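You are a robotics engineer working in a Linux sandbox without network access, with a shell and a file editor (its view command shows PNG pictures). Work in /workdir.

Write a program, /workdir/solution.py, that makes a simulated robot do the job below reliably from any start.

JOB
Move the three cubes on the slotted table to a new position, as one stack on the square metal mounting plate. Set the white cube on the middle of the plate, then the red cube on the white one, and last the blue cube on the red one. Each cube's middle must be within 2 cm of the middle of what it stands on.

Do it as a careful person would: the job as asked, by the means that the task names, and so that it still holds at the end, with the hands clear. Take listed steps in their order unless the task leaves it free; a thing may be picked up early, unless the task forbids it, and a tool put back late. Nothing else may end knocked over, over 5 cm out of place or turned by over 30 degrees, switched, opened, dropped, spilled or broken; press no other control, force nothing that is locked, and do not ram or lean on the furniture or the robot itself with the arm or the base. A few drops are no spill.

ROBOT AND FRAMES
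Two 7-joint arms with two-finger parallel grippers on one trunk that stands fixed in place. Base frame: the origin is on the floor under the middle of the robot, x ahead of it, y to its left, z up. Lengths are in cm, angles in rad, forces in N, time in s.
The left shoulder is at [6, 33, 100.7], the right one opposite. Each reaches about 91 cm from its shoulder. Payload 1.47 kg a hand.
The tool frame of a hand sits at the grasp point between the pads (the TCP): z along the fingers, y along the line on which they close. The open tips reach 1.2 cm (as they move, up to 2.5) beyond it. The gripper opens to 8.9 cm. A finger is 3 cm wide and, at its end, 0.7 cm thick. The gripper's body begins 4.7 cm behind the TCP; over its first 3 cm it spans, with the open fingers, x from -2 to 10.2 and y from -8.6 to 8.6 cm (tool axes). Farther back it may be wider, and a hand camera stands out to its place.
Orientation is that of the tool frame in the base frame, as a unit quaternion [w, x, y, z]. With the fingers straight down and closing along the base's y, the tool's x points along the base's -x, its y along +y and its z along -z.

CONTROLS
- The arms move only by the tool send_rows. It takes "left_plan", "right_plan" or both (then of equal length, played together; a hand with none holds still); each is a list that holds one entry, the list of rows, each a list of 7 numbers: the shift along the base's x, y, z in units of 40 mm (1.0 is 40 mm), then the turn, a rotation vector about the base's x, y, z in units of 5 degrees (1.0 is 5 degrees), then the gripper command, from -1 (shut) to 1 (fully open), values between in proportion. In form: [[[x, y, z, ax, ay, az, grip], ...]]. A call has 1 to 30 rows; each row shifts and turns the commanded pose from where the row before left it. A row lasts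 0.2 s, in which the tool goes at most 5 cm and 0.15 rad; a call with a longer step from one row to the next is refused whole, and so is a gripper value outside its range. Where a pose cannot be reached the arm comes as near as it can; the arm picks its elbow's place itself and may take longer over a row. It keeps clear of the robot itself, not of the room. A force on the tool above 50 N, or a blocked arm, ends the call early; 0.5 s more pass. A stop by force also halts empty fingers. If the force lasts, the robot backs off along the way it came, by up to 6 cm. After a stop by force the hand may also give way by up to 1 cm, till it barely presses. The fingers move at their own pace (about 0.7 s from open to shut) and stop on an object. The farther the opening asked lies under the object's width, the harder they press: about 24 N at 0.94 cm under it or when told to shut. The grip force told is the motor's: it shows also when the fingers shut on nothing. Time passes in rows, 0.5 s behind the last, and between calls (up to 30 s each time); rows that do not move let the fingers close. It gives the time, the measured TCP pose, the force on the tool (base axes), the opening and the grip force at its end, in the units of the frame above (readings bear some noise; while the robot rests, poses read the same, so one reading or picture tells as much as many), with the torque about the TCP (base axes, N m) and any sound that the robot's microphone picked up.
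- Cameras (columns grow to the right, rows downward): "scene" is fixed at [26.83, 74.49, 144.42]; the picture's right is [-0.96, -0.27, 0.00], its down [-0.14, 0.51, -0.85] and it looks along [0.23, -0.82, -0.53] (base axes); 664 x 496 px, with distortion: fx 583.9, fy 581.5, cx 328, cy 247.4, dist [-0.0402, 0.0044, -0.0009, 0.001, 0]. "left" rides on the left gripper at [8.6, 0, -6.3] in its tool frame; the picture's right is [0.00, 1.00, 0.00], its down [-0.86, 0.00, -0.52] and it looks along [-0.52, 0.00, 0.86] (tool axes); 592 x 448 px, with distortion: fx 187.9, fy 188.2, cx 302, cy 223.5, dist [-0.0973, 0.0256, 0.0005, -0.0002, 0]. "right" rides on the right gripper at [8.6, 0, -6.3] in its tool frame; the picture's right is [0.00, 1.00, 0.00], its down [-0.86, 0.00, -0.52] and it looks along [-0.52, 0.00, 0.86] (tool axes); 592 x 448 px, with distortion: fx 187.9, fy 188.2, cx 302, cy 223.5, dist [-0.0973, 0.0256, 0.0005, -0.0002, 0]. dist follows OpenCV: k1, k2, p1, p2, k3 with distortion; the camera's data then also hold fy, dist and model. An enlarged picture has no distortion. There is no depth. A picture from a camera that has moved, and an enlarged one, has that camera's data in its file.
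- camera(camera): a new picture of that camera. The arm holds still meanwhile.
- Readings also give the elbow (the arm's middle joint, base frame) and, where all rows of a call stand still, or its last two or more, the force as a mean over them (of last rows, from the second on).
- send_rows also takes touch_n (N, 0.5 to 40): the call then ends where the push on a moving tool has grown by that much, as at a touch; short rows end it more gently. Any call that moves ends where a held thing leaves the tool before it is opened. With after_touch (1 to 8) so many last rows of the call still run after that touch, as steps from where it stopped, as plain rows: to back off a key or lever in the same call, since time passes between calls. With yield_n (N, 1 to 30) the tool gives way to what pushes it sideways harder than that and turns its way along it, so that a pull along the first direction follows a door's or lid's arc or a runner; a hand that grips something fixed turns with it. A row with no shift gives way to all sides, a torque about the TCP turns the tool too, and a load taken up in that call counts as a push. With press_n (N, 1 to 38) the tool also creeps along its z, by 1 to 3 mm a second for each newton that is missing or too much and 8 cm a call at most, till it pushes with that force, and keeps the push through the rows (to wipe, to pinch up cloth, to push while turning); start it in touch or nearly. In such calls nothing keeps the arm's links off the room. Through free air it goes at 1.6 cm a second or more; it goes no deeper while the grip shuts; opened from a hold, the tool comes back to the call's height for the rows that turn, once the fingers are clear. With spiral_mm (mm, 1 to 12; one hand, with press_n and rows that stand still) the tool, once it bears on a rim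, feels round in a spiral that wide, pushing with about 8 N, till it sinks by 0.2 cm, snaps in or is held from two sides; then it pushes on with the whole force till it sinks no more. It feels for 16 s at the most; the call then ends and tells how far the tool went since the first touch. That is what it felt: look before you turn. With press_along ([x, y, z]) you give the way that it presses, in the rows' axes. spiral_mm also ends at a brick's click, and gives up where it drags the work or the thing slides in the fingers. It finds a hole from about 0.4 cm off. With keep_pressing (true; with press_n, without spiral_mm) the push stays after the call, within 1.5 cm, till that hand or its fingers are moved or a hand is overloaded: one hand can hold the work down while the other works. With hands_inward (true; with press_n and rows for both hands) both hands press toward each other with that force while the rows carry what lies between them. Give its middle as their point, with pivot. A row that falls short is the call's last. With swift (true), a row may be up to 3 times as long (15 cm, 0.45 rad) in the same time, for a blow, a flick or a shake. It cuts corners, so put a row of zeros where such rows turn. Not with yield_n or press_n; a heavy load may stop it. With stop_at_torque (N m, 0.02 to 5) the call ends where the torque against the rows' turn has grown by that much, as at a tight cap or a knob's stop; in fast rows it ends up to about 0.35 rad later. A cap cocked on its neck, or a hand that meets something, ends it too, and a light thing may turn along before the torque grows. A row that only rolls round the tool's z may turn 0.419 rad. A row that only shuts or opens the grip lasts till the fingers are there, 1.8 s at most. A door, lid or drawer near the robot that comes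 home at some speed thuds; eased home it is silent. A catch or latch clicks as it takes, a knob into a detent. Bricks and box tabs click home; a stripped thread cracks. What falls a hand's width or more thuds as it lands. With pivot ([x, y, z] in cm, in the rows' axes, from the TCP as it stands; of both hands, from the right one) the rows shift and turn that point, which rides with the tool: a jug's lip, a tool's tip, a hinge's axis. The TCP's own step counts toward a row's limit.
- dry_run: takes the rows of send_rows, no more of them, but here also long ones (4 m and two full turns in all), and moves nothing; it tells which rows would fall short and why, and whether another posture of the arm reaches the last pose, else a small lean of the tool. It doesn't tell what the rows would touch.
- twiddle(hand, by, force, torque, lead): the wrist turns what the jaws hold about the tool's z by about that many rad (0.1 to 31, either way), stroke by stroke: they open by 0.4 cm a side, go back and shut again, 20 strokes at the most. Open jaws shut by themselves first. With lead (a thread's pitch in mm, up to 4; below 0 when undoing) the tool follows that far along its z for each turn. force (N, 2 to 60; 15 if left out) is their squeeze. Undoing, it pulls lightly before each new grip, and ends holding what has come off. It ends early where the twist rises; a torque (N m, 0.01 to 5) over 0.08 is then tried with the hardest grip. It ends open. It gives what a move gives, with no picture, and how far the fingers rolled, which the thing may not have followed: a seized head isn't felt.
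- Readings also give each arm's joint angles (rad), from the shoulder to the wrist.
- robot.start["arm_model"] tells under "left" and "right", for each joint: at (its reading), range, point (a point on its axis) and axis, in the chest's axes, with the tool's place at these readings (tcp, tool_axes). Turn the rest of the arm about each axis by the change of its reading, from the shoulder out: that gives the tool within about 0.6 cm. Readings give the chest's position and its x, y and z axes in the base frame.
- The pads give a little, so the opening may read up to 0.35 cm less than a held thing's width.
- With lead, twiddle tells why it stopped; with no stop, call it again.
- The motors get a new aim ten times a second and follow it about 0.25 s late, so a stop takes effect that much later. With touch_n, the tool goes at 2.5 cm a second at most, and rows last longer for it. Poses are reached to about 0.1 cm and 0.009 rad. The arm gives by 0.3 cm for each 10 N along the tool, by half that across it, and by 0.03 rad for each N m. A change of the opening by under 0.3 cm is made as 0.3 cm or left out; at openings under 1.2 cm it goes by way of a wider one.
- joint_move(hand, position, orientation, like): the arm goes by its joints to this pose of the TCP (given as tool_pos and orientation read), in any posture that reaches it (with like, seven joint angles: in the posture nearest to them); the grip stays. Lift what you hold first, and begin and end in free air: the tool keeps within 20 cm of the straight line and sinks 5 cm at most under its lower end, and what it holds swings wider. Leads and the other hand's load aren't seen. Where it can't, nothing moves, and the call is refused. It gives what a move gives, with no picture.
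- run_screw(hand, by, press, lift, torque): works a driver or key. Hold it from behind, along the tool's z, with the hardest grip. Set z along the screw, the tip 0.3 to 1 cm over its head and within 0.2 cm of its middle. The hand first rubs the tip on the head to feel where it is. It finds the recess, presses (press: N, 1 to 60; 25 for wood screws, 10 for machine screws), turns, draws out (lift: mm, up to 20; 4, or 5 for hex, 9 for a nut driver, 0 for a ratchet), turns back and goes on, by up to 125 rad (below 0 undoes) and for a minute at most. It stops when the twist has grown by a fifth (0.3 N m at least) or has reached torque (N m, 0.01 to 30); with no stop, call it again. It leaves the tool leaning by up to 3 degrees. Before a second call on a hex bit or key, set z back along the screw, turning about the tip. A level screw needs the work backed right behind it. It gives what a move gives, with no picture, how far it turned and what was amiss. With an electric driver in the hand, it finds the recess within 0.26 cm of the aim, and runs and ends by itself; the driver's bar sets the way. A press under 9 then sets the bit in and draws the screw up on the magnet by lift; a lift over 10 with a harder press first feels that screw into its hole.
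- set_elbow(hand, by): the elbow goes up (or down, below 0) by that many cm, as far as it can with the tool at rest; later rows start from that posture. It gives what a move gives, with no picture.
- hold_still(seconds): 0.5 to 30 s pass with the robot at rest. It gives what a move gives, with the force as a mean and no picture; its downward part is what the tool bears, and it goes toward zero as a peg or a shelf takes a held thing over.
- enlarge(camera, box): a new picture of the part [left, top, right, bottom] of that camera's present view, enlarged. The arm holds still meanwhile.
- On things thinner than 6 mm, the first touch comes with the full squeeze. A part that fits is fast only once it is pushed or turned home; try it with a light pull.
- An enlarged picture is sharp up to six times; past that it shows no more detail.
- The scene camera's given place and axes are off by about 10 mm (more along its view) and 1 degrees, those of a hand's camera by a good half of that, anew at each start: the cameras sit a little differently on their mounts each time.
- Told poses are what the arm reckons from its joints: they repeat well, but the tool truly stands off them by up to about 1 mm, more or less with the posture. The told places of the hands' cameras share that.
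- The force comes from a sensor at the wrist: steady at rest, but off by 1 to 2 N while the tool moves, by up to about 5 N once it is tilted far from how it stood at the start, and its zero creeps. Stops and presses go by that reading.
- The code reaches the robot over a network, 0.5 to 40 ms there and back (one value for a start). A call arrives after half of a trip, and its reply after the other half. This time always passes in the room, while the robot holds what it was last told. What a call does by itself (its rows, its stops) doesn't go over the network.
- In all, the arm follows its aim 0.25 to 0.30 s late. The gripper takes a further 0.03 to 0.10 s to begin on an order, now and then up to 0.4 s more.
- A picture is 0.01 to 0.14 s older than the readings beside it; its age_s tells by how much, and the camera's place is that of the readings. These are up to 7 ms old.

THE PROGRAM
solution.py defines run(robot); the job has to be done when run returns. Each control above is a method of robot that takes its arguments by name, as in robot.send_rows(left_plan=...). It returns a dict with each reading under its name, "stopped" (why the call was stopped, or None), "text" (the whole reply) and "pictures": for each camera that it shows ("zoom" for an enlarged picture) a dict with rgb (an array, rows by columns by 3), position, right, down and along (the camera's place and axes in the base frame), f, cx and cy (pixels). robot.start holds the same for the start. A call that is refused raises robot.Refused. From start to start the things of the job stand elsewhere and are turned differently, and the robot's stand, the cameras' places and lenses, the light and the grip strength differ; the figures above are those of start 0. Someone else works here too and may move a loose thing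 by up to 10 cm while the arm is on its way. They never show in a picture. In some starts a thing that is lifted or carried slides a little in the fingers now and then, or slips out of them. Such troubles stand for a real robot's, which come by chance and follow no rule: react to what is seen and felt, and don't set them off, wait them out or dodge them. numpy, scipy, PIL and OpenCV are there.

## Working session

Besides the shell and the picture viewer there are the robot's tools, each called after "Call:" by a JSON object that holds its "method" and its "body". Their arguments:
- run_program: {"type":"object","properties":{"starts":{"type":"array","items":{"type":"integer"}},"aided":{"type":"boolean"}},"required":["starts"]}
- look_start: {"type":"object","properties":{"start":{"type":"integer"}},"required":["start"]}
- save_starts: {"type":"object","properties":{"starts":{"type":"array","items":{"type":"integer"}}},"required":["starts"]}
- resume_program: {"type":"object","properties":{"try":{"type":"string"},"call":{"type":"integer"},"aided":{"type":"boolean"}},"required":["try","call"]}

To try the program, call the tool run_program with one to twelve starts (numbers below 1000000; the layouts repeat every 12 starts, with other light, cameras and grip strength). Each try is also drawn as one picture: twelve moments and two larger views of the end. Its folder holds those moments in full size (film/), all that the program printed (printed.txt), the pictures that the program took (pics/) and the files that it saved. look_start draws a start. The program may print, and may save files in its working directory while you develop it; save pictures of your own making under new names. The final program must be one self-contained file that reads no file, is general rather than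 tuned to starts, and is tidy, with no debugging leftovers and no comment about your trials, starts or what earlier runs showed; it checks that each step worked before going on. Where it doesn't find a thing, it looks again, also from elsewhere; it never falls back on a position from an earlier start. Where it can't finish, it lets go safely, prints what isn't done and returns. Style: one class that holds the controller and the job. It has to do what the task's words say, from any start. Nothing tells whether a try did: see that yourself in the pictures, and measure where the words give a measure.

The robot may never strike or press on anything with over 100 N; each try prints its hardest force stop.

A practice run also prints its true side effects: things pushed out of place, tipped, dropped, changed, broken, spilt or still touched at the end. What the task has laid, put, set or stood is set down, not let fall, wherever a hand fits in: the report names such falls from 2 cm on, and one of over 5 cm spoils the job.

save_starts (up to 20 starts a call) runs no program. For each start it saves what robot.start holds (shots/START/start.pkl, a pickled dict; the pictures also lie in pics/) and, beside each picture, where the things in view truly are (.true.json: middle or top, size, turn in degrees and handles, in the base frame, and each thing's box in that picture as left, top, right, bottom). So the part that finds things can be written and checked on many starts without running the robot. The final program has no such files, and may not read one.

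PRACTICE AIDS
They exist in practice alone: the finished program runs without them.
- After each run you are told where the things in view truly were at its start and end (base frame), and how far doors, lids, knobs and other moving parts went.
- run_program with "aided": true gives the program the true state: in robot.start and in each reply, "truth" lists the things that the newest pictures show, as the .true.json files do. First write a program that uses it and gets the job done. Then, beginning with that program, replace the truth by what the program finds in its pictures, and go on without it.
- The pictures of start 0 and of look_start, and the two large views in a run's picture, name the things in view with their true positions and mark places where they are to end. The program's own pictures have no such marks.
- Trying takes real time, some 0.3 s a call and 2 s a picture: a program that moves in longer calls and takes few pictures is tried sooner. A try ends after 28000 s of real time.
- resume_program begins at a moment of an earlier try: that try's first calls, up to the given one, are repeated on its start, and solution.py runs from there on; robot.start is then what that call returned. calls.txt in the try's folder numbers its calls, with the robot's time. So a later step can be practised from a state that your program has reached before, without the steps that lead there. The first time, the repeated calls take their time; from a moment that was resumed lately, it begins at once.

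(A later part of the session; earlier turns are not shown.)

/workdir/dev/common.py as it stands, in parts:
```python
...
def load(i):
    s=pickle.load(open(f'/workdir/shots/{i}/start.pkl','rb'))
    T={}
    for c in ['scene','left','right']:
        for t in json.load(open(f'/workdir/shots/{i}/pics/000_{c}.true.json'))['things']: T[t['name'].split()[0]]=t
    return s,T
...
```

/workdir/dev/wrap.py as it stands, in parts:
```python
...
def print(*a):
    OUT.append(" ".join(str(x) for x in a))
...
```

Call:
{"method": "run_program", "body": {"starts": [23,13,24,25,27,28,29,30,31,32,33,34], "aided": true}}

```text
start 23: the program ran to its end; ended at 216 s after 170 calls; force stops 0; side effects: none; picture: runs/008_start23/film.png
truly, at the start (base frame, cm): white cube middle [78.1, -25.8, 87.5], turned 94.0 degrees; mounting plate top [56.5, 19.9, 86.5], turned 90.0 degrees; red cube middle [33.5, 2.7, 87.5], turned -91.0 degrees; blue cube middle [41.7, -1.4, 87.5], turned -89.0 degrees
truly, at the end (base frame, cm): white cube middle [56.6, 19.8, 89.0], turned 180.0 degrees; mounting plate top [56.5, 19.9, 86.5], turned 90.0 degrees; red cube middle [56.6, 19.7, 94.0], turned 90.0 degrees; blue cube middle [56.6, 19.8, 99.0], turned -91.0 degrees
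truly, parts that move: feeder power switch turns from -12 (shut) to 12 (open) degrees: -12 at the start, -12 to -12 on the way, -12 at the end
FAULT plan {'white': ['drop'], 'red': ['onstack'], 'blue': ['moved']}
FAULT drop white at call 48
Setback: injected slip
Setback: the white cube has slipped from the fingers
FAULT onstack red at call 97
Setback: injected slip
Setback: the red cube has slipped from the fingers
FAULT moved blue at call 137
The stack stands. Off the middle of what they stand on: white 0.2 cm, red 0.2 cm, blue 0.3 cm
time 216.3 cpu 29 calls 170

start 13: the program ran to its end; ended at 205 s after 158 calls; force stops 0; side effects: none; picture: runs/008_start13/film.png
truly, at the start (base frame, cm): white cube middle [51.5, -27.7, 87.5], turned 66.0 degrees; mounting plate top [61.5, 19.9, 86.5], turned 90.0 degrees; red cube middle [39.1, -7.8, 87.5], turned 132.0 degrees; blue cube middle [71.6, 2.2, 87.5], turned -65.0 degrees
truly, at the end (base frame, cm): white cube middle [61.6, 19.9, 89.0], turned 90.0 degrees; mounting plate top [61.5, 19.9, 86.5], turned 90.0 degrees; red cube middle [60.9, 20.2, 94.0], turned -106.0 degrees; blue cube middle [61.0, 20.1, 99.0], turned 145.0 degrees
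FAULT plan {'white': ['moved'], 'red': ['drop'], 'blue': ['onstack']}
FAULT moved white at call 30
FAULT drop red at call 65
Setback: injected slip
Setback: the red cube has slipped from the fingers
FAULT onstack blue at call 115
Setback: injected slip
Setback: the blue cube has slipped from the fingers
The stack stands. Off the middle of what they stand on: white 0.1 cm, red 0.8 cm, blue 0.3 cm
time 205.1 cpu 24 calls 158

start 24: the program ran to its end; ended at 205 s after 165 calls; force stops 0; side effects: none; picture: runs/008_start24/film.png
truly, at the start (base frame, cm): white cube middle [77.6, -14.1, 87.5], turned -173.0 degrees; mounting plate top [61.5, 24.9, 86.5], turned 90.0 degrees; red cube middle [47.8, 1.6, 87.5], turned 73.0 degrees; blue cube middle [76.9, -2.1, 87.5], turned 156.0 degrees
truly, at the end (base frame, cm): white cube middle [61.5, 24.9, 89.0], turned -179.0 degrees; mounting plate top [61.5, 24.9, 86.5], turned 90.0 degrees; red cube middle [61.6, 24.8, 94.0], turned 90.0 degrees; blue cube middle [61.6, 24.8, 99.0], turned -179.0 degrees
FAULT plan {'white': ['offset'], 'red': ['moved'], 'blue': ['moved']}
FAULT offset white at call 70
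FAULT moved red at call 98
FAULT moved blue at call 122
Setback: the blue cube is not where it was
The stack stands. Off the middle of what they stand on: white 0.1 cm, red 0.2 cm, blue 0.1 cm
time 204.9 cpu 27 calls 165

start 25: the program ran to its end; ended at 187 s after 154 calls; force stops 0; side effects: none; picture: runs/008_start25/film.png
truly, at the start (base frame, cm): white cube middle [51.5, -27.7, 87.5], turned 66.0 degrees; mounting plate top [61.5, 19.9, 86.5], turned 90.0 degrees; red cube middle [39.1, -7.8, 87.5], turned 132.0 degrees; blue cube middle [71.6, 2.2, 87.5], turned -65.0 degrees
truly, at the end (base frame, cm): white cube middle [61.5, 19.9, 89.0], turned 179.0 degrees; mounting plate top [61.5, 19.9, 86.5], turned 90.0 degrees; red cube middle [61.6, 19.9, 94.0], turned 179.0 degrees; blue cube middle [61.6, 19.9, 99.0], turned 179.0 degrees
truly, parts that move: feeder power switch turns from -12 (shut) to 12 (open) degrees: -12 at the start, -12 to -12 on the way, -12 at the end
FAULT plan {'white': ['onstack'], 'red': ['moved'], 'blue': ['onstack']}
FAULT onstack white at call 39
Setback: injected slip
Setback: the white cube has slipped from the fingers
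FAULT moved red at call 77
FAULT onstack blue at call 112
Setback: injected slip
Setback: the blue cube has slipped from the fingers
The stack stands. Off the middle of what they stand on: white 0.0 cm, red 0.0 cm, blue 0.2 cm
time 187.4 cpu 22 calls 154

start 27: the program ran to its end; ended at 224 s after 160 calls; force stops 0; side effects: none; picture: runs/008_start27/film.png
truly, at the start (base frame, cm): white cube middle [58.2, -8.7, 87.5], turned 0.0 degrees; mounting plate top [56.5, 24.9, 86.5], turned 90.0 degrees; red cube middle [73.7, -6.9, 87.5], turned 108.0 degrees; blue cube middle [35.0, -16.5, 87.5], turned 159.0 degrees
truly, at the end (base frame, cm): white cube middle [56.6, 24.8, 89.0], turned -1.0 degrees; mounting plate top [56.5, 24.9, 86.5], turned 90.0 degrees; red cube middle [56.6, 24.7, 94.0], turned 90.0 degrees; blue cube middle [56.7, 24.7, 99.0], turned 180.0 degrees
truly, parts that move: feeder power switch turns from -12 (shut) to 12 (open) degrees: -12 at the start, -12 to -12 on the way, -12 at the end; hopper lid turns from 0 (shut) to 110 (open) degrees: -0 at the start, -0 to -0 on the way, -0 at the end
FAULT plan {'white': ['moved'], 'red': ['onstack'], 'blue': ['drop']}
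FAULT moved white at call 29
FAULT onstack red at call 66
Setback: injected slip
Setback: the red cube has slipped from the fingers
FAULT drop blue at call 116
Setback: injected slip
Setback: the blue cube has slipped from the fingers
The stack stands. Off the middle of what they stand on: white 0.1 cm, red 0.1 cm, blue 0.2 cm
time 224.0 cpu 22 calls 160

start 28: the program ran to its end; ended at 194 s after 157 calls; force stops 0; side effects: none; picture: runs/008_start28/film.png
truly, at the start (base frame, cm): white cube middle [58.7, -25.6, 87.5], turned -67.0 degrees; mounting plate top [56.5, 19.9, 86.5], turned 90.0 degrees; red cube middle [59.8, -6.2, 87.5], turned -93.0 degrees; blue cube middle [61.0, -14.0, 87.5], turned -55.0 degrees
truly, at the end (base frame, cm): white cube middle [56.6, 19.9, 89.0], turned 1.0 degrees; mounting plate top [56.5, 19.9, 86.5], turned 90.0 degrees; red cube middle [56.7, 19.4, 94.0], turned 0.0 degrees; blue cube middle [56.8, 19.3, 99.0], turned 0.0 degrees
truly, parts that move: feeder power switch turns from -12 (shut) to 12 (open) degrees: -12 at the start, -12 to -12 on the way, -12 at the end
FAULT plan {'white': ['moved'], 'red': ['offset'], 'blue': ['onstack']}
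FAULT moved white at call 26
FAULT offset red at call 68
FAULT onstack blue at call 107
Setback: injected slip
Setback: the blue cube has slipped from the fingers
The stack stands. Off the middle of what they stand on: white 0.2 cm, red 0.6 cm, blue 0.1 cm
time 193.9 cpu 25 calls 157

start 29: the program ran to its end; ended at 297 s after 218 calls; force stops 0; side effects: none; picture: runs/008_start29/film.png
truly, at the start (base frame, cm): white cube middle [64.0, -21.5, 87.5], turned 31.0 degrees; mounting plate top [61.5, 24.8, 86.5], turned 90.0 degrees; red cube middle [47.7, -21.9, 87.5], turned -119.0 degrees; blue cube middle [78.7, -11.8, 87.5], turned -54.0 degrees
truly, at the end (base frame, cm): white cube middle [61.5, 24.8, 89.0], turned 0.0 degrees; mounting plate top [61.5, 24.8, 86.5], turned 90.0 degrees; red cube middle [61.5, 24.7, 94.0], turned 180.0 degrees; blue cube middle [61.6, 24.7, 99.0], turned 0.0 degrees
FAULT plan {'white': ['edge'], 'red': ['drop'], 'blue': ['drop']}
FAULT edge white at call 47
Setback: injected slip
Setback: the white cube has slipped from the fingers
FAULT drop red at call 110
Setback: injected slip
Setback: the red cube has slipped from the fingers
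FAULT drop blue at call 179
Setback: injected slip
Setback: the blue cube has slipped from the fingers
The stack stands. Off the middle of what they stand on: white 0.1 cm, red 0.3 cm, blue 0.0 cm
time 297.2 cpu 31 calls 218

start 30: the program ran to its end; ended at 316 s after 242 calls; force stops 0; side effects: none; picture: runs/008_start30/film.png
truly, at the start (base frame, cm): white cube middle [83.8, -9.3, 87.5], turned 37.0 degrees; mounting plate top [66.5, 24.8, 86.5], turned 90.0 degrees; red cube middle [51.1, 4.9, 87.5], turned 136.0 degrees; blue cube middle [62.7, -22.9, 87.5], turned 169.0 degrees
truly, at the end (base frame, cm): white cube middle [66.5, 24.9, 89.0], turned 0.0 degrees; mounting plate top [66.5, 24.8, 86.5], turned 90.0 degrees; red cube middle [66.5, 25.0, 94.0], turned 180.0 degrees; blue cube middle [66.5, 25.1, 99.0], turned -180.0 degrees
FAULT plan {'white': ['drop'], 'red': ['edge'], 'blue': ['edge']}
FAULT drop white at call 71
Setback: injected slip
Setback: the white cube has slipped from the fingers
FAULT edge red at call 122
Setback: injected slip
Setback: the red cube has slipped from the fingers
FAULT edge blue at call 196
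Setback: injected slip
Setback: the blue cube has slipped from the fingers
The stack stands. Off the middle of what they stand on: white 0.1 cm, red 0.1 cm, blue 0.2 cm
time 316.4 cpu 34 calls 242

start 31: the program ran to its end; ended at 197 s after 156 calls; force stops 0; side effects: none; picture: runs/008_start31/film.png
truly, at the start (base frame, cm): white cube middle [58.3, -4.6, 87.5], turned -149.0 degrees; mounting plate top [61.5, 24.8, 86.5], turned 90.0 degrees; red cube middle [41.2, 7.5, 87.5], turned -113.0 degrees; blue cube middle [56.1, -14.8, 87.5], turned -51.0 degrees
truly, at the end (base frame, cm): white cube middle [61.4, 24.9, 89.0], turned -90.0 degrees; mounting plate top [61.5, 24.8, 86.5], turned 90.0 degrees; red cube middle [61.4, 24.7, 94.0], turned -87.0 degrees; blue cube middle [61.3, 24.6, 99.0], turned -86.0 degrees
FAULT plan {'white': ['moved'], 'red': ['edge'], 'blue': ['onstack']}
FAULT moved white at call 26
FAULT edge red at call 61
Setback: injected slip
Setback: the red cube has slipped from the fingers
FAULT onstack blue at call 113
Setback: injected slip
Setback: the blue cube has slipped from the fingers
The stack stands. Off the middle of what they stand on: white 0.2 cm, red 0.3 cm, blue 0.0 cm
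time 197.4 cpu 21 calls 156

start 32: the program ran to its end; ended at 224 s after 167 calls; force stops 0; side effects: none; picture: runs/008_start32/film.png
truly, at the start (base frame, cm): white cube middle [49.9, -3.2, 87.5], turned -16.0 degrees; mounting plate top [61.5, 24.9, 86.5], turned 90.0 degrees; red cube middle [73.9, -2.7, 87.5], turned 39.0 degrees; blue cube middle [53.3, -19.5, 87.5], turned 5.0 degrees
truly, at the end (base frame, cm): white cube middle [61.5, 24.9, 89.0], turned -1.0 degrees; mounting plate top [61.5, 24.9, 86.5], turned 90.0 degrees; red cube middle [61.5, 24.9, 94.0], turned 86.0 degrees; blue cube middle [61.6, 25.0, 99.0], turned -4.0 degrees
truly, parts that move: feeder power switch turns from -12 (shut) to 12 (open) degrees: -12 at the start, -12 to -12 on the way, -12 at the end; hopper lid turns from 0 (shut) to 110 (open) degrees: -0 at the start, -0 to -0 on the way, -0 at the end
FAULT plan {'white': ['onstack'], 'red': ['moved'], 'blue': ['onstack']}
FAULT onstack white at call 41
Setback: injected slip
Setback: the white cube has slipped from the fingers
FAULT moved red at call 86
FAULT onstack blue at call 125
Setback: injected slip
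Setback: the blue cube has slipped from the fingers
The stack stands. Off the middle of what they stand on: white 0.1 cm, red 0.0 cm, blue 0.3 cm
time 224.4 cpu 25 calls 167

start 33: the program ran to its end; ended at 223 s after 173 calls; force stops 0; side effects: none; picture: runs/008_start33/film.png
truly, at the start (base frame, cm): white cube middle [48.4, -12.3, 87.5], turned -77.0 degrees; mounting plate top [56.5, 19.9, 86.5], turned 90.0 degrees; red cube middle [47.7, 4.3, 87.5], turned 16.0 degrees; blue cube middle [57.5, -9.9, 87.5], turned 154.0 degrees
truly, at the end (base frame, cm): white cube middle [56.7, 19.9, 89.0], turned -91.0 degrees; mounting plate top [56.5, 19.9, 86.5], turned 90.0 degrees; red cube middle [56.7, 20.0, 94.0], turned -1.0 degrees; blue cube middle [56.8, 20.0, 99.0], turned 180.0 degrees
FAULT plan {'white': ['edge'], 'red': ['onstack'], 'blue': ['moved']}
FAULT edge white at call 39
Setback: injected slip
Setback: the white cube has slipped from the fingers
FAULT onstack red at call 100
Setback: injected slip
Setback: the red cube has slipped from the fingers
FAULT moved blue at call 141
The stack stands. Off the middle of what they stand on: white 0.2 cm, red 0.1 cm, blue 0.3 cm
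time 222.7 cpu 28 calls 173

start 34: the program ran to its end; ended at 220 s after 170 calls; force stops 0; side effects: none; picture: runs/008_start34/film.png
truly, at the start (base frame, cm): white cube middle [46.6, -10.1, 87.5], turned -93.0 degrees; mounting plate top [56.5, 24.9, 86.5], turned 90.0 degrees; red cube middle [63.7, 0.4, 87.5], turned 117.0 degrees; blue cube middle [31.3, -8.1, 87.5], turned -133.0 degrees
truly, at the end (base frame, cm): white cube middle [56.5, 24.8, 89.0], turned -90.0 degrees; mounting plate top [56.5, 24.9, 86.5], turned 90.0 degrees; red cube middle [56.5, 24.8, 94.0], turned 180.0 degrees; blue cube middle [56.4, 24.8, 99.0], turned -91.0 degrees
FAULT plan {'white': ['onstack'], 'red': ['edge'], 'blue': ['moved']}
FAULT onstack white at call 44
Setback: injected slip
Setback: the white cube has slipped from the fingers
FAULT edge red at call 94
Setback: injected slip
Setback: the red cube has slipped from the fingers
FAULT moved blue at call 140
The stack stands. Off the middle of what they stand on: white 0.0 cm, red 0.1 cm, blue 0.1 cm
time 220.2 cpu 23 calls 170
```

```bash
cd /workdir; grep -h -E "NO off (0|1)\.|load \w+ NO|dry:|stopped:" runs/008_*/out.txt | cut -c1-170; echo; grep -h -E "tilt [0-9.]+/([5-9]|[1-9][0-9])" runs/008_*/out.txt | cut -c1-190; echo; grep -h " aim " runs/008_*/out.txt | awk '{$1="";$2="";print}' | grep -v "(22,\|(28,\|(30,\|float" | sed 's/\] .*//' | awk '{print $2,$3,$4,$5}' | cut -c1-16 | sort | uniq -c; python - <<'E'
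import pickle,glob
seen={}
for f in glob.glob('/workdir/runs/008_*/log.pkl'):
    L=pickle.load(open(f,'rb'))
    for k,t in L[-1]['truth'].items():
        if k not in('white','red','blue','mounting'): print(f.split('/')[-2],t)
E
```

```text
   #25 measure survey/scan right red NO off 0.3 [0.47, 0.47] [0.48] 
   #24 measure survey/scan right red NO off 0.4 [0.45] [0.46] 
   #76 measure survey/scan left white NO off 1.3 [0.58, 0.43, 0.33, 0.26, 0.59] [0.52] 
   #138 measure survey/scan left red NO off 1.8 [0.34, 0.44, 0.26, 0.33] [0.51] 
   #55 measure survey/scan right white NO off 1.5 [0.69, 0.43, 0.32, 0.35, 0.34] [0.78] 
   #57 measure survey/scan right white NO off 1.5 [0.71, 0.29, 0.38, 0.24, 0.72] [0.79] 

   #84 measure survey/scan right red ok off 0.5 [0.81, 0.33, 0.57, 0.81] [] err [ 0.   -0.23 -0.2 ] yaw 0.4 tilt 0.0/90
   #88 measure pick_up/scan left red ok off 0.3 [0.91, 0.91] [] err [ 0.   -0.05 -0.18] yaw 0.6 tilt 0.0/90
   #91 measure pick_up left red ok off 0.2 [0.72, 0.72] [0.77] err [-0.1   0.02 -0.24] yaw 1.0 tilt 0.0/90
   #95 load red ok [0.82, 0.82] [-0.02  0.03  0.69] err [-0.04  0.04 -0.2 ] yaw -0.1 tilt 0.9/90
   #100 load red ok [0.92, 0.92] [-0.03  0.02  0.72] err [-0.04 -0.05 -0.16] yaw 0.9 tilt 1.8/91
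   #103 load red ok [0.91, 0.91] [-0.01  0.04  0.64] err [-0.08 -0.04 -0.07] yaw 0.5 tilt 0.8/89
   #106 measure put_down left red ok off 0.1 [0.8, 0.37, 0.36, 0.26, 0.82] [] err [-0.18 -0.01 -0.36] yaw 0.4 tilt 0.8/90
   #126 measure survey/scan left red ok off 0.8 [0.83, 0.32, 0.35, 0.36, 0.62] [] err [-0.1   0.01 -0.16] yaw -0.1 tilt 0.0/90
   #130 measure survey/scan left blue ok off 0.4 [0.79, 0.2, 0.79] [0.81] err [ 0.06  0.14 -0.32] yaw 37.7 tilt 0.0/90
   #133 measure pick_up/scan left blue ok off 0.4 [0.89, 0.89] [] err [-0.07  0.08 -0.22] yaw 37.9 tilt 0.0/90
   #136 measure pick_up left blue ok off 0.2 [0.91, 0.91] [] err [-0.13  0.14 -0.21] yaw 37.8 tilt 0.0/90
   #140 load blue ok [0.93, 0.93] [0.05 0.05 0.64] err [-0.09 -0.01 -0.22] yaw -29.9 tilt 0.7/90
   #144 measure check_place left red ok off 0.2 [0.96, 0.45, 0.48, 0.98] [] err [-0.04  0.03 -0.02] yaw 0.1 tilt 0.0/90
   #146 load blue ok [0.82, 0.82] [-0.06  0.06  2.02] err [-0.13  0.04 -0.25] yaw 3.9 tilt 1.0/90
   #149 load blue ok [0.79, 0.79] [-0.03  0.05  2.03] err [-0.11  0.05 -0.26] yaw 29.7 tilt 3.2/90
   #152 measure put_down left blue ok off 0.3 [0.88, 0.4, 0.47, 0.37, 0.82] [] err [-0.14  0.07 -0.26] yaw 18.9 tilt 0.0/90
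   #155 measure survey/scan left blue ok off 0.3 [0.88, 0.37, 0.22, 0.36, 0.88] [] err [ 0.08  0.21 -0.25] yaw 19.1 tilt 0.0/90
   #156 measure survey/scan left red ok off 0.0 [0.31, 0.85] [] err [-0.06  0.01  0.  ] yaw -0.2 tilt 0.0/90
   #126 measure survey/scan left blue ok off 0.6 [0.82, 0.26, 0.21, 0.81, 0.82] [] err [-0.19  0.06 -0.49] yaw 1.1 tilt 0.0/90
   #130 measure pick_up/scan left blue ok off 0.5 [0.9, 0.9] [] err [-0.11 -0.13 -0.36] yaw 0.9 tilt 0.0/90
   #133 measure pick_up left blue ok off 0.4 [0.86, 0.86] [] err [-0.11 -0.15 -0.33] yaw 0.8 tilt 0.0/90
   #137 load blue ok [0.87, 0.87] [0.04 0.06 0.76] err [-0.02 -0.11 -0.37] yaw 0.4 tilt 1.4/90
   #142 load blue ok [0.94, 0.94] [0.02 0.07 0.74] err [-0.13 -0.15 -0.27] yaw 0.4 tilt 0.1/90
   #145 load blue ok [0.9, 0.9] [0.   0.04 0.69] err [-0.11 -0.14 -0.29] yaw 0.0 tilt 1.3/90
   #148 measure put_down left blue ok off 0.2 [0.85, 0.27, 0.25, 0.37, 0.8] [] err [-0.18 -0.06 -0.43] yaw 0.3 tilt 0.0/90
   #151 measure survey/scan left blue ok off 0.5 [0.87, 0.35, 0.33, 0.37, 0.87] [] err [-0.01  0.1  -0.4 ] yaw 0.3 tilt 0.0/90
   #81 measure survey/scan left red ok off 0.4 [0.9, 0.28, 0.9] [] err [-0.07  0.18 -0.24] yaw -0.1 tilt 0.0/180
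   #89 measure pick_up/scan left red ok off 0.3 [0.87, 0.87] [] err [-0.07  0.05 -0.12] yaw -0.8 tilt 0.0/180
   #92 measure pick_up left red ok off 0.1 [0.82, 0.83] [] err [-0.1   0.08 -0.14] yaw -0.5 tilt 0.0/180
   #96 load red ok [0.89, 0.88] [0.05 0.04 0.72] err [-0.09  0.08 -0.13] yaw 0.0 tilt 0.5/180
   #101 load red ok [0.88, 0.88] [0.02 0.   0.8 ] err [-0.08  0.03 -0.1 ] yaw 0.4 tilt 0.3/179
   #104 load red ok [0.85, 0.85] [-0.02  0.03  1.18] err [-0.11  0.02 -0.11] yaw 0.2 tilt 1.3/180
   #107 measure put_down left red ok off 0.2 [0.83, 0.41, 0.41, 0.42, 0.81] [] err [-0.03 -0.03 -0.05] yaw -0.0 tilt 0.0/180
   #126 measure survey/scan left red ok off 0.1 [0.89, 0.43, 0.41, 0.18, 0.89] [] err [-0.05  0.06 -0.22] yaw 0.1 tilt 0.0/180
   #146 measure check_place left red ok off 0.2 [0.99, 0.42, 0.43, 0.99] [] err [-0.05  0.   -0.05] yaw -0.0 tilt 0.0/180
   #158 measure survey/scan left red ok off 0.1 [0.24, 0.86] [] err [-0.07  0.01  0.03] yaw -0.3 tilt 0.0/180
   #130 measure survey/scan left blue ok off 0.4 [0.7, 0.27, 0.68, 0.7] [0.73] err [ 0.12  0.09 -0.38] yaw -0.1 tilt 0.0/90
   #133 measure pick_up/scan left blue ok off 0.4 [0.9, 0.91] [] err [-0.06  0.15 -0.3 ] yaw 0.0 tilt 0.0/90
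   #136 measure pick_up left blue ok off 0.3 [0.8, 0.41, 0.8] [0.85] err [-0.05  0.12 -0.27] yaw -0.1 tilt 0.0/90
   #140 load blue ok [0.79, 0.79] [-0.01 -0.03  0.72] err [ 0.02  0.06 -0.35] yaw -0.5 tilt 2.5/90
   #145 load blue ok [0.87, 0.87] [-0.06 -0.    0.66] err [-0.03  0.08 -0.28] yaw -0.9 tilt 3.9/90
   #148 load blue ok [0.91, 0.91] [-0.07 -0.01  0.67] err [-0.01  0.04 -0.23] yaw -0.4 tilt 0.5/90
   #151 measure put_down left blue ok off 0.2 [0.91, 0.49, 0.49, 0.55, 0.86] [] err [-0.06  0.02 -0.28] yaw -0.4 tilt 0.0/90
   #154 measure survey/scan left blue ok off 0.3 [0.91, 0.36, 0.23, 0.33, 0.91] [] err [ 0.11  0.07 -0.4 ] yaw -0.3 tilt 0.0/90
   #81 measure survey/scan left white ok off 2.0 [0.51, 0.25, 0.21, 0.21, 0.36] [0.85] err [ 0.01 -0.07 -0.27] yaw 0.9 tilt 23.1/23
   #84 measure pick_up/scan left white ok off 0.3 [0.25, 0.36, 0.25, 0.39, 0.81] [] err [ 0.07  0.09 -0.21] yaw 0.7 tilt 23.1/23
   #87 measure pick_up left white ok off 0.2 [0.19, 0.78] [0.8] err [ 0.02  0.09 -0.25] yaw -0.4 tilt 23.1/23
   #91 load white ok [0.79, 0.79] [-0.07 -0.01  0.67] err [-0.04  0.13 -0.23] yaw -0.7 tilt 23.6/23
   #140 measure survey/scan left red ok off 1.4 [0.44, 0.3, 0.34] [0.91] err [ 0.17  0.09 -0.15] yaw 0.8 tilt 22.4/22
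   #148 measure pick_up/scan left red ok off 0.2 [0.38, 0.84] [] err [ 0.04  0.06 -0.17] yaw 0.7 tilt 22.4/22
   #151 measure pick_up left red ok off 0.2 [0.89] [] err [-0.04  0.06 -0.28] yaw 1.0 tilt 22.4/22
   #155 load red ok [0.91, 0.9] [0.03 0.02 0.57] err [-0.11  0.01 -0.22] yaw 0.4 tilt 22.6/22
   #215 measure survey/scan left blue ok off 2.0 [0.2, 0.35, 0.37, 0.14] [0.85] err [ 0.24 -0.01 -0.33] yaw 0.7 tilt 27.0/27
   #218 measure pick_up/scan left blue ok off 0.4 [0.34, 0.84] [] err [ 0.06  0.05 -0.2 ] yaw 0.3 tilt 27.0/27
   #221 measure pick_up left blue ok off 0.2 [0.17, 0.86] [] err [-0.05  0.01 -0.26] yaw -0.7 tilt 27.0/27
   #225 load blue ok [0.88, 0.88] [-0.15  0.07  0.53] err [-0.07  0.03 -0.23] yaw -0.3 tilt 28.6/28
   #78 measure survey/scan left red ok off 1.2 [0.7, 0.17, 0.09] [0.93] err [-0.05  0.12  0.17] yaw -0.5 tilt 18.7/18
   #86 measure pick_up/scan left red ok off 0.2 [0.32, 0.95] [] err [0.08 0.06 0.12] yaw -0.5 tilt 18.7/18
   #89 measure pick_up left red ok off 0.2 [0.26, 0.69] [0.72] err [0.12 0.06 0.11] yaw 0.1 tilt 18.7/18
   #93 load red ok [0.82, 0.82] [ 0.03 -0.06  0.78] err [0.13 0.15 0.14] yaw 0.3 tilt 18.8/18
   #128 measure survey/scan left blue ok off 0.2 [0.87, 0.14, 0.88] [] err [ 0.18  0.15 -0.17] yaw -0.4 tilt 0.0/180
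   #131 measure pick_up/scan left blue ok off 0.3 [0.97, 0.97] [] err [0.08 0.14 0.14] yaw -0.7 tilt 0.0/180
   #134 measure pick_up left blue ok off 0.2 [0.92, 0.28, 0.14, 0.92] [] err [0.1  0.15 0.13] yaw -0.8 tilt 0.0/180
   #138 load blue ok [0.96, 0.96] [-0.18 -0.08  0.67] err [0.11 0.12 0.15] yaw -0.7 tilt 0.4/180
   #144 load blue ok [0.87, 0.87] [-0.27 -0.03  0.82] err [0.   0.12 0.1 ] yaw -0.1 tilt 1.6/178
   #147 load blue ok [0.92, 0.92] [-0.25 -0.01  0.79] err [-0.02  0.13  0.11] yaw 0.2 tilt 0.2/180
   #150 measure put_down left blue ok off 0.2 [0.89, 0.4, 0.37, 0.36, 0.9] [] err [0.04 0.2  0.05] yaw -0.8 tilt 0.2/180
   #153 measure survey/scan left blue ok off 0.2 [0.83, 0.29, 0.29, 0.38, 0.83] [] err [0.11 0.16 0.07] yaw -0.9 tilt 0.0/180
   #65 measure survey/scan left white ok off 1.5 [0.39, 0.21, 0.23, 0.31, 0.29] [0.84] err [ 0.13  0.17 -0.22] yaw -2.3 tilt 23.2/22
   #68 measure pick_up/scan left white ok off 0.3 [0.32, 0.22, 0.28, 0.19, 0.75] [0.89] err [-0.09  0.16 -0.15] yaw -2.0 tilt 22.8/22
   #74 measure pick_up left white ok off 0.2 [0.21, 0.23, 0.21, 0.1, 0.82] [] err [-0.11  0.12 -0.2 ] yaw -3.3 tilt 22.8/22
   #78 load white ok [0.88, 0.85] [ 0.07 -0.01  0.66] err [-0.02  0.09 -0.21] yaw -3.0 tilt 23.5/23
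   #114 measure survey/scan left red ok off 0.4 [0.66, 0.64, 0.37, 0.66] [0.68] err [-0.05 -0.08 -0.11] yaw -0.9 tilt 0.0/180
   #122 measure pick_up/scan left red ok off 0.1 [0.86, 0.86] [] err [-0.05  0.01 -0.18] yaw 0.7 tilt 0.0/180
   #125 measure pick_up left red ok off 0.2 [0.87, 0.87] [] err [-0.02  0.04 -0.26] yaw 0.1 tilt 0.0/180
   #129 load red ok [0.87, 0.87] [-0.26 -0.08  1.54] err [-0.16  0.04 -0.26] yaw 1.0 tilt 1.7/179
   #135 load red ok [0.79, 0.79] [-0.2  -0.05  2.06] err [-0.06  0.1  -0.24] yaw -0.3 tilt 1.7/178
   #138 load red ok [0.88, 0.88] [-0.2  -0.04  2.05] err [-0.05  0.08 -0.21] yaw -0.2 tilt 0.7/180
   #141 measure put_down left red ok off 0.2 [0.8, 0.39, 0.38, 0.81, 0.86] [] err [-0.03  0.01 -0.11] yaw -0.6 tilt 0.7/180
   #159 measure check_place left red ok off 0.1 [0.99, 0.47, 1.0] [] err [-0.1   0.03 -0.13] yaw -0.3 tilt 0.7/180
   #171 measure survey/scan left red ok off 0.2 [0.35, 0.86] [] err [-0.04 -0.01  0.09] yaw 0.6 tilt 0.7/180
   #111 measure survey/scan left red ok off 1.8 [0.48, 0.67, 0.41] [0.74] err [ 0.06 -0.65 -0.94] yaw -0.8 tilt 0.0/26
   #119 measure pick_up/scan left red ok off 1.1 [0.28, 0.28] [0.91] err [-0.02  0.16 -0.16] yaw -1.1 tilt 26.7/26
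   #122 measure pick_up/scan left red ok off 0.2 [0.32, 0.3, 0.85] [] err [-0.02  0.08 -0.08] yaw -0.6 tilt 26.7/26
   #125 measure pick_up left red ok off 0.1 [0.79] [0.83] err [-0.04  0.11 -0.15] yaw -0.0 tilt 26.7/26
   #129 load red ok [0.92, 0.92] [0.07 0.01 0.64] err [-0.05  0.05 -0.11] yaw 0.3 tilt 27.2/27
   #158 load blue ok [0.82, 0.82] [ 0.08 -0.08  0.57] err [0.04 0.08 0.02] yaw 0.2 tilt 8.2/7
   #161 load blue ok [0.9, 0.91] [ 0.03 -0.05  0.58] err [ 0.05  0.02 -0.03] yaw -0.2 tilt 6.7/6

      1 left [54. 26. 84
      3 left [56.41 24.8
      5 left [56.42 19.9
      3 left [56.49 24.9
      3 left [56.52 19.8
      2 left [61.38 24.9
      2 left [61.43 19.7
      3 left [61.45 19.8
      5 left [61.51 24.9
      3 left [61.53 24.9
      3 left [61.54 24.9
      3 left [66.49 24.8
     10 right [ 34. -16.
     18 right [ 54. -16.
      6 right [ 74. -16.
      2 right [34. 5. 84
     13 right [54. 5. 84
      1 right [54. 5. 85
      2 right [74. 5. 84
      1 right [74. 5. 85
008_start23 {'name': 'feeder power switch', 'centre': [92.0, 55.9, 96.4], 'handles': [[91.7, 55.9, 96.4]], 'moves': 'turns', 'axis': [0.0, 1.0, 0.0], 'pivot': [92.3, 55.9, 96.5], 'now': -12.0, 'shut_open': [-12.0, 12.0]}
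008_start28 {'name': 'feeder cord', 'centre': [90.5, 68.0, 86.4], 'corners': [[84.7, 64.6, 85.3], [91.6, 61.4, 87.0], [102.2, 69.0, 89.1], [85.5, 71.8, 85.4]], 'top_z': 89.1}
008_start27 {'name': 'feeder cord', 'centre': [90.5, 73.0, 86.4], 'corners': [[84.7, 69.6, 85.3], [91.6, 66.4, 87.0], [102.2, 74.0, 89.1], [85.5, 76.8, 85.4]], 'top_z': 89.1}
008_start27 {'name': 'hopper lid', 'centre': [100.2, 62.9, 99.8], 'handles': [[106.0, 62.9, 100.2]], 'moves': 'turns', 'axis': [0.0, -1.0, 0.0], 'pivot': [93.8, 62.9, 99.9], 'now': -0.0, 'shut_open': [0.0, 110.0]}
008_start27 {'name': 'screw feeder', 'centre': [102.0, 62.9, 92.4], 'size': [11.9, 20.9, 14.9], 'yaw': 90.0, 'tilt': 0, 'foot_top_z': [85.0, 99.9]}
008_start25 {'name': 'feeder power switch', 'centre': [97.0, 55.9, 96.4], 'handles': [[96.7, 55.9, 96.4]], 'moves': 'turns', 'axis': [0.0, 1.0, 0.0], 'pivot': [97.3, 55.9, 96.5], 'now': -12.0, 'shut_open': [-12.0, 12.0]}
008_start32 {'name': 'feeder cord', 'centre': [95.5, 73.0, 86.4], 'corners': [[89.7, 69.6, 85.3], [96.6, 66.4, 87.0], [107.2, 74.0, 89.1], [90.5, 76.8, 85.4]], 'top_z': 89.1}
008_start32 {'name': 'hopper lid', 'centre': [105.2, 62.9, 99.8], 'handles': [[111.0, 62.9, 100.2]], 'moves': 'turns', 'axis': [0.0, -1.0, 0.0], 'pivot': [98.8, 62.9, 99.9], 'now': -0.0, 'shut_open': [0.0, 110.0]}
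```

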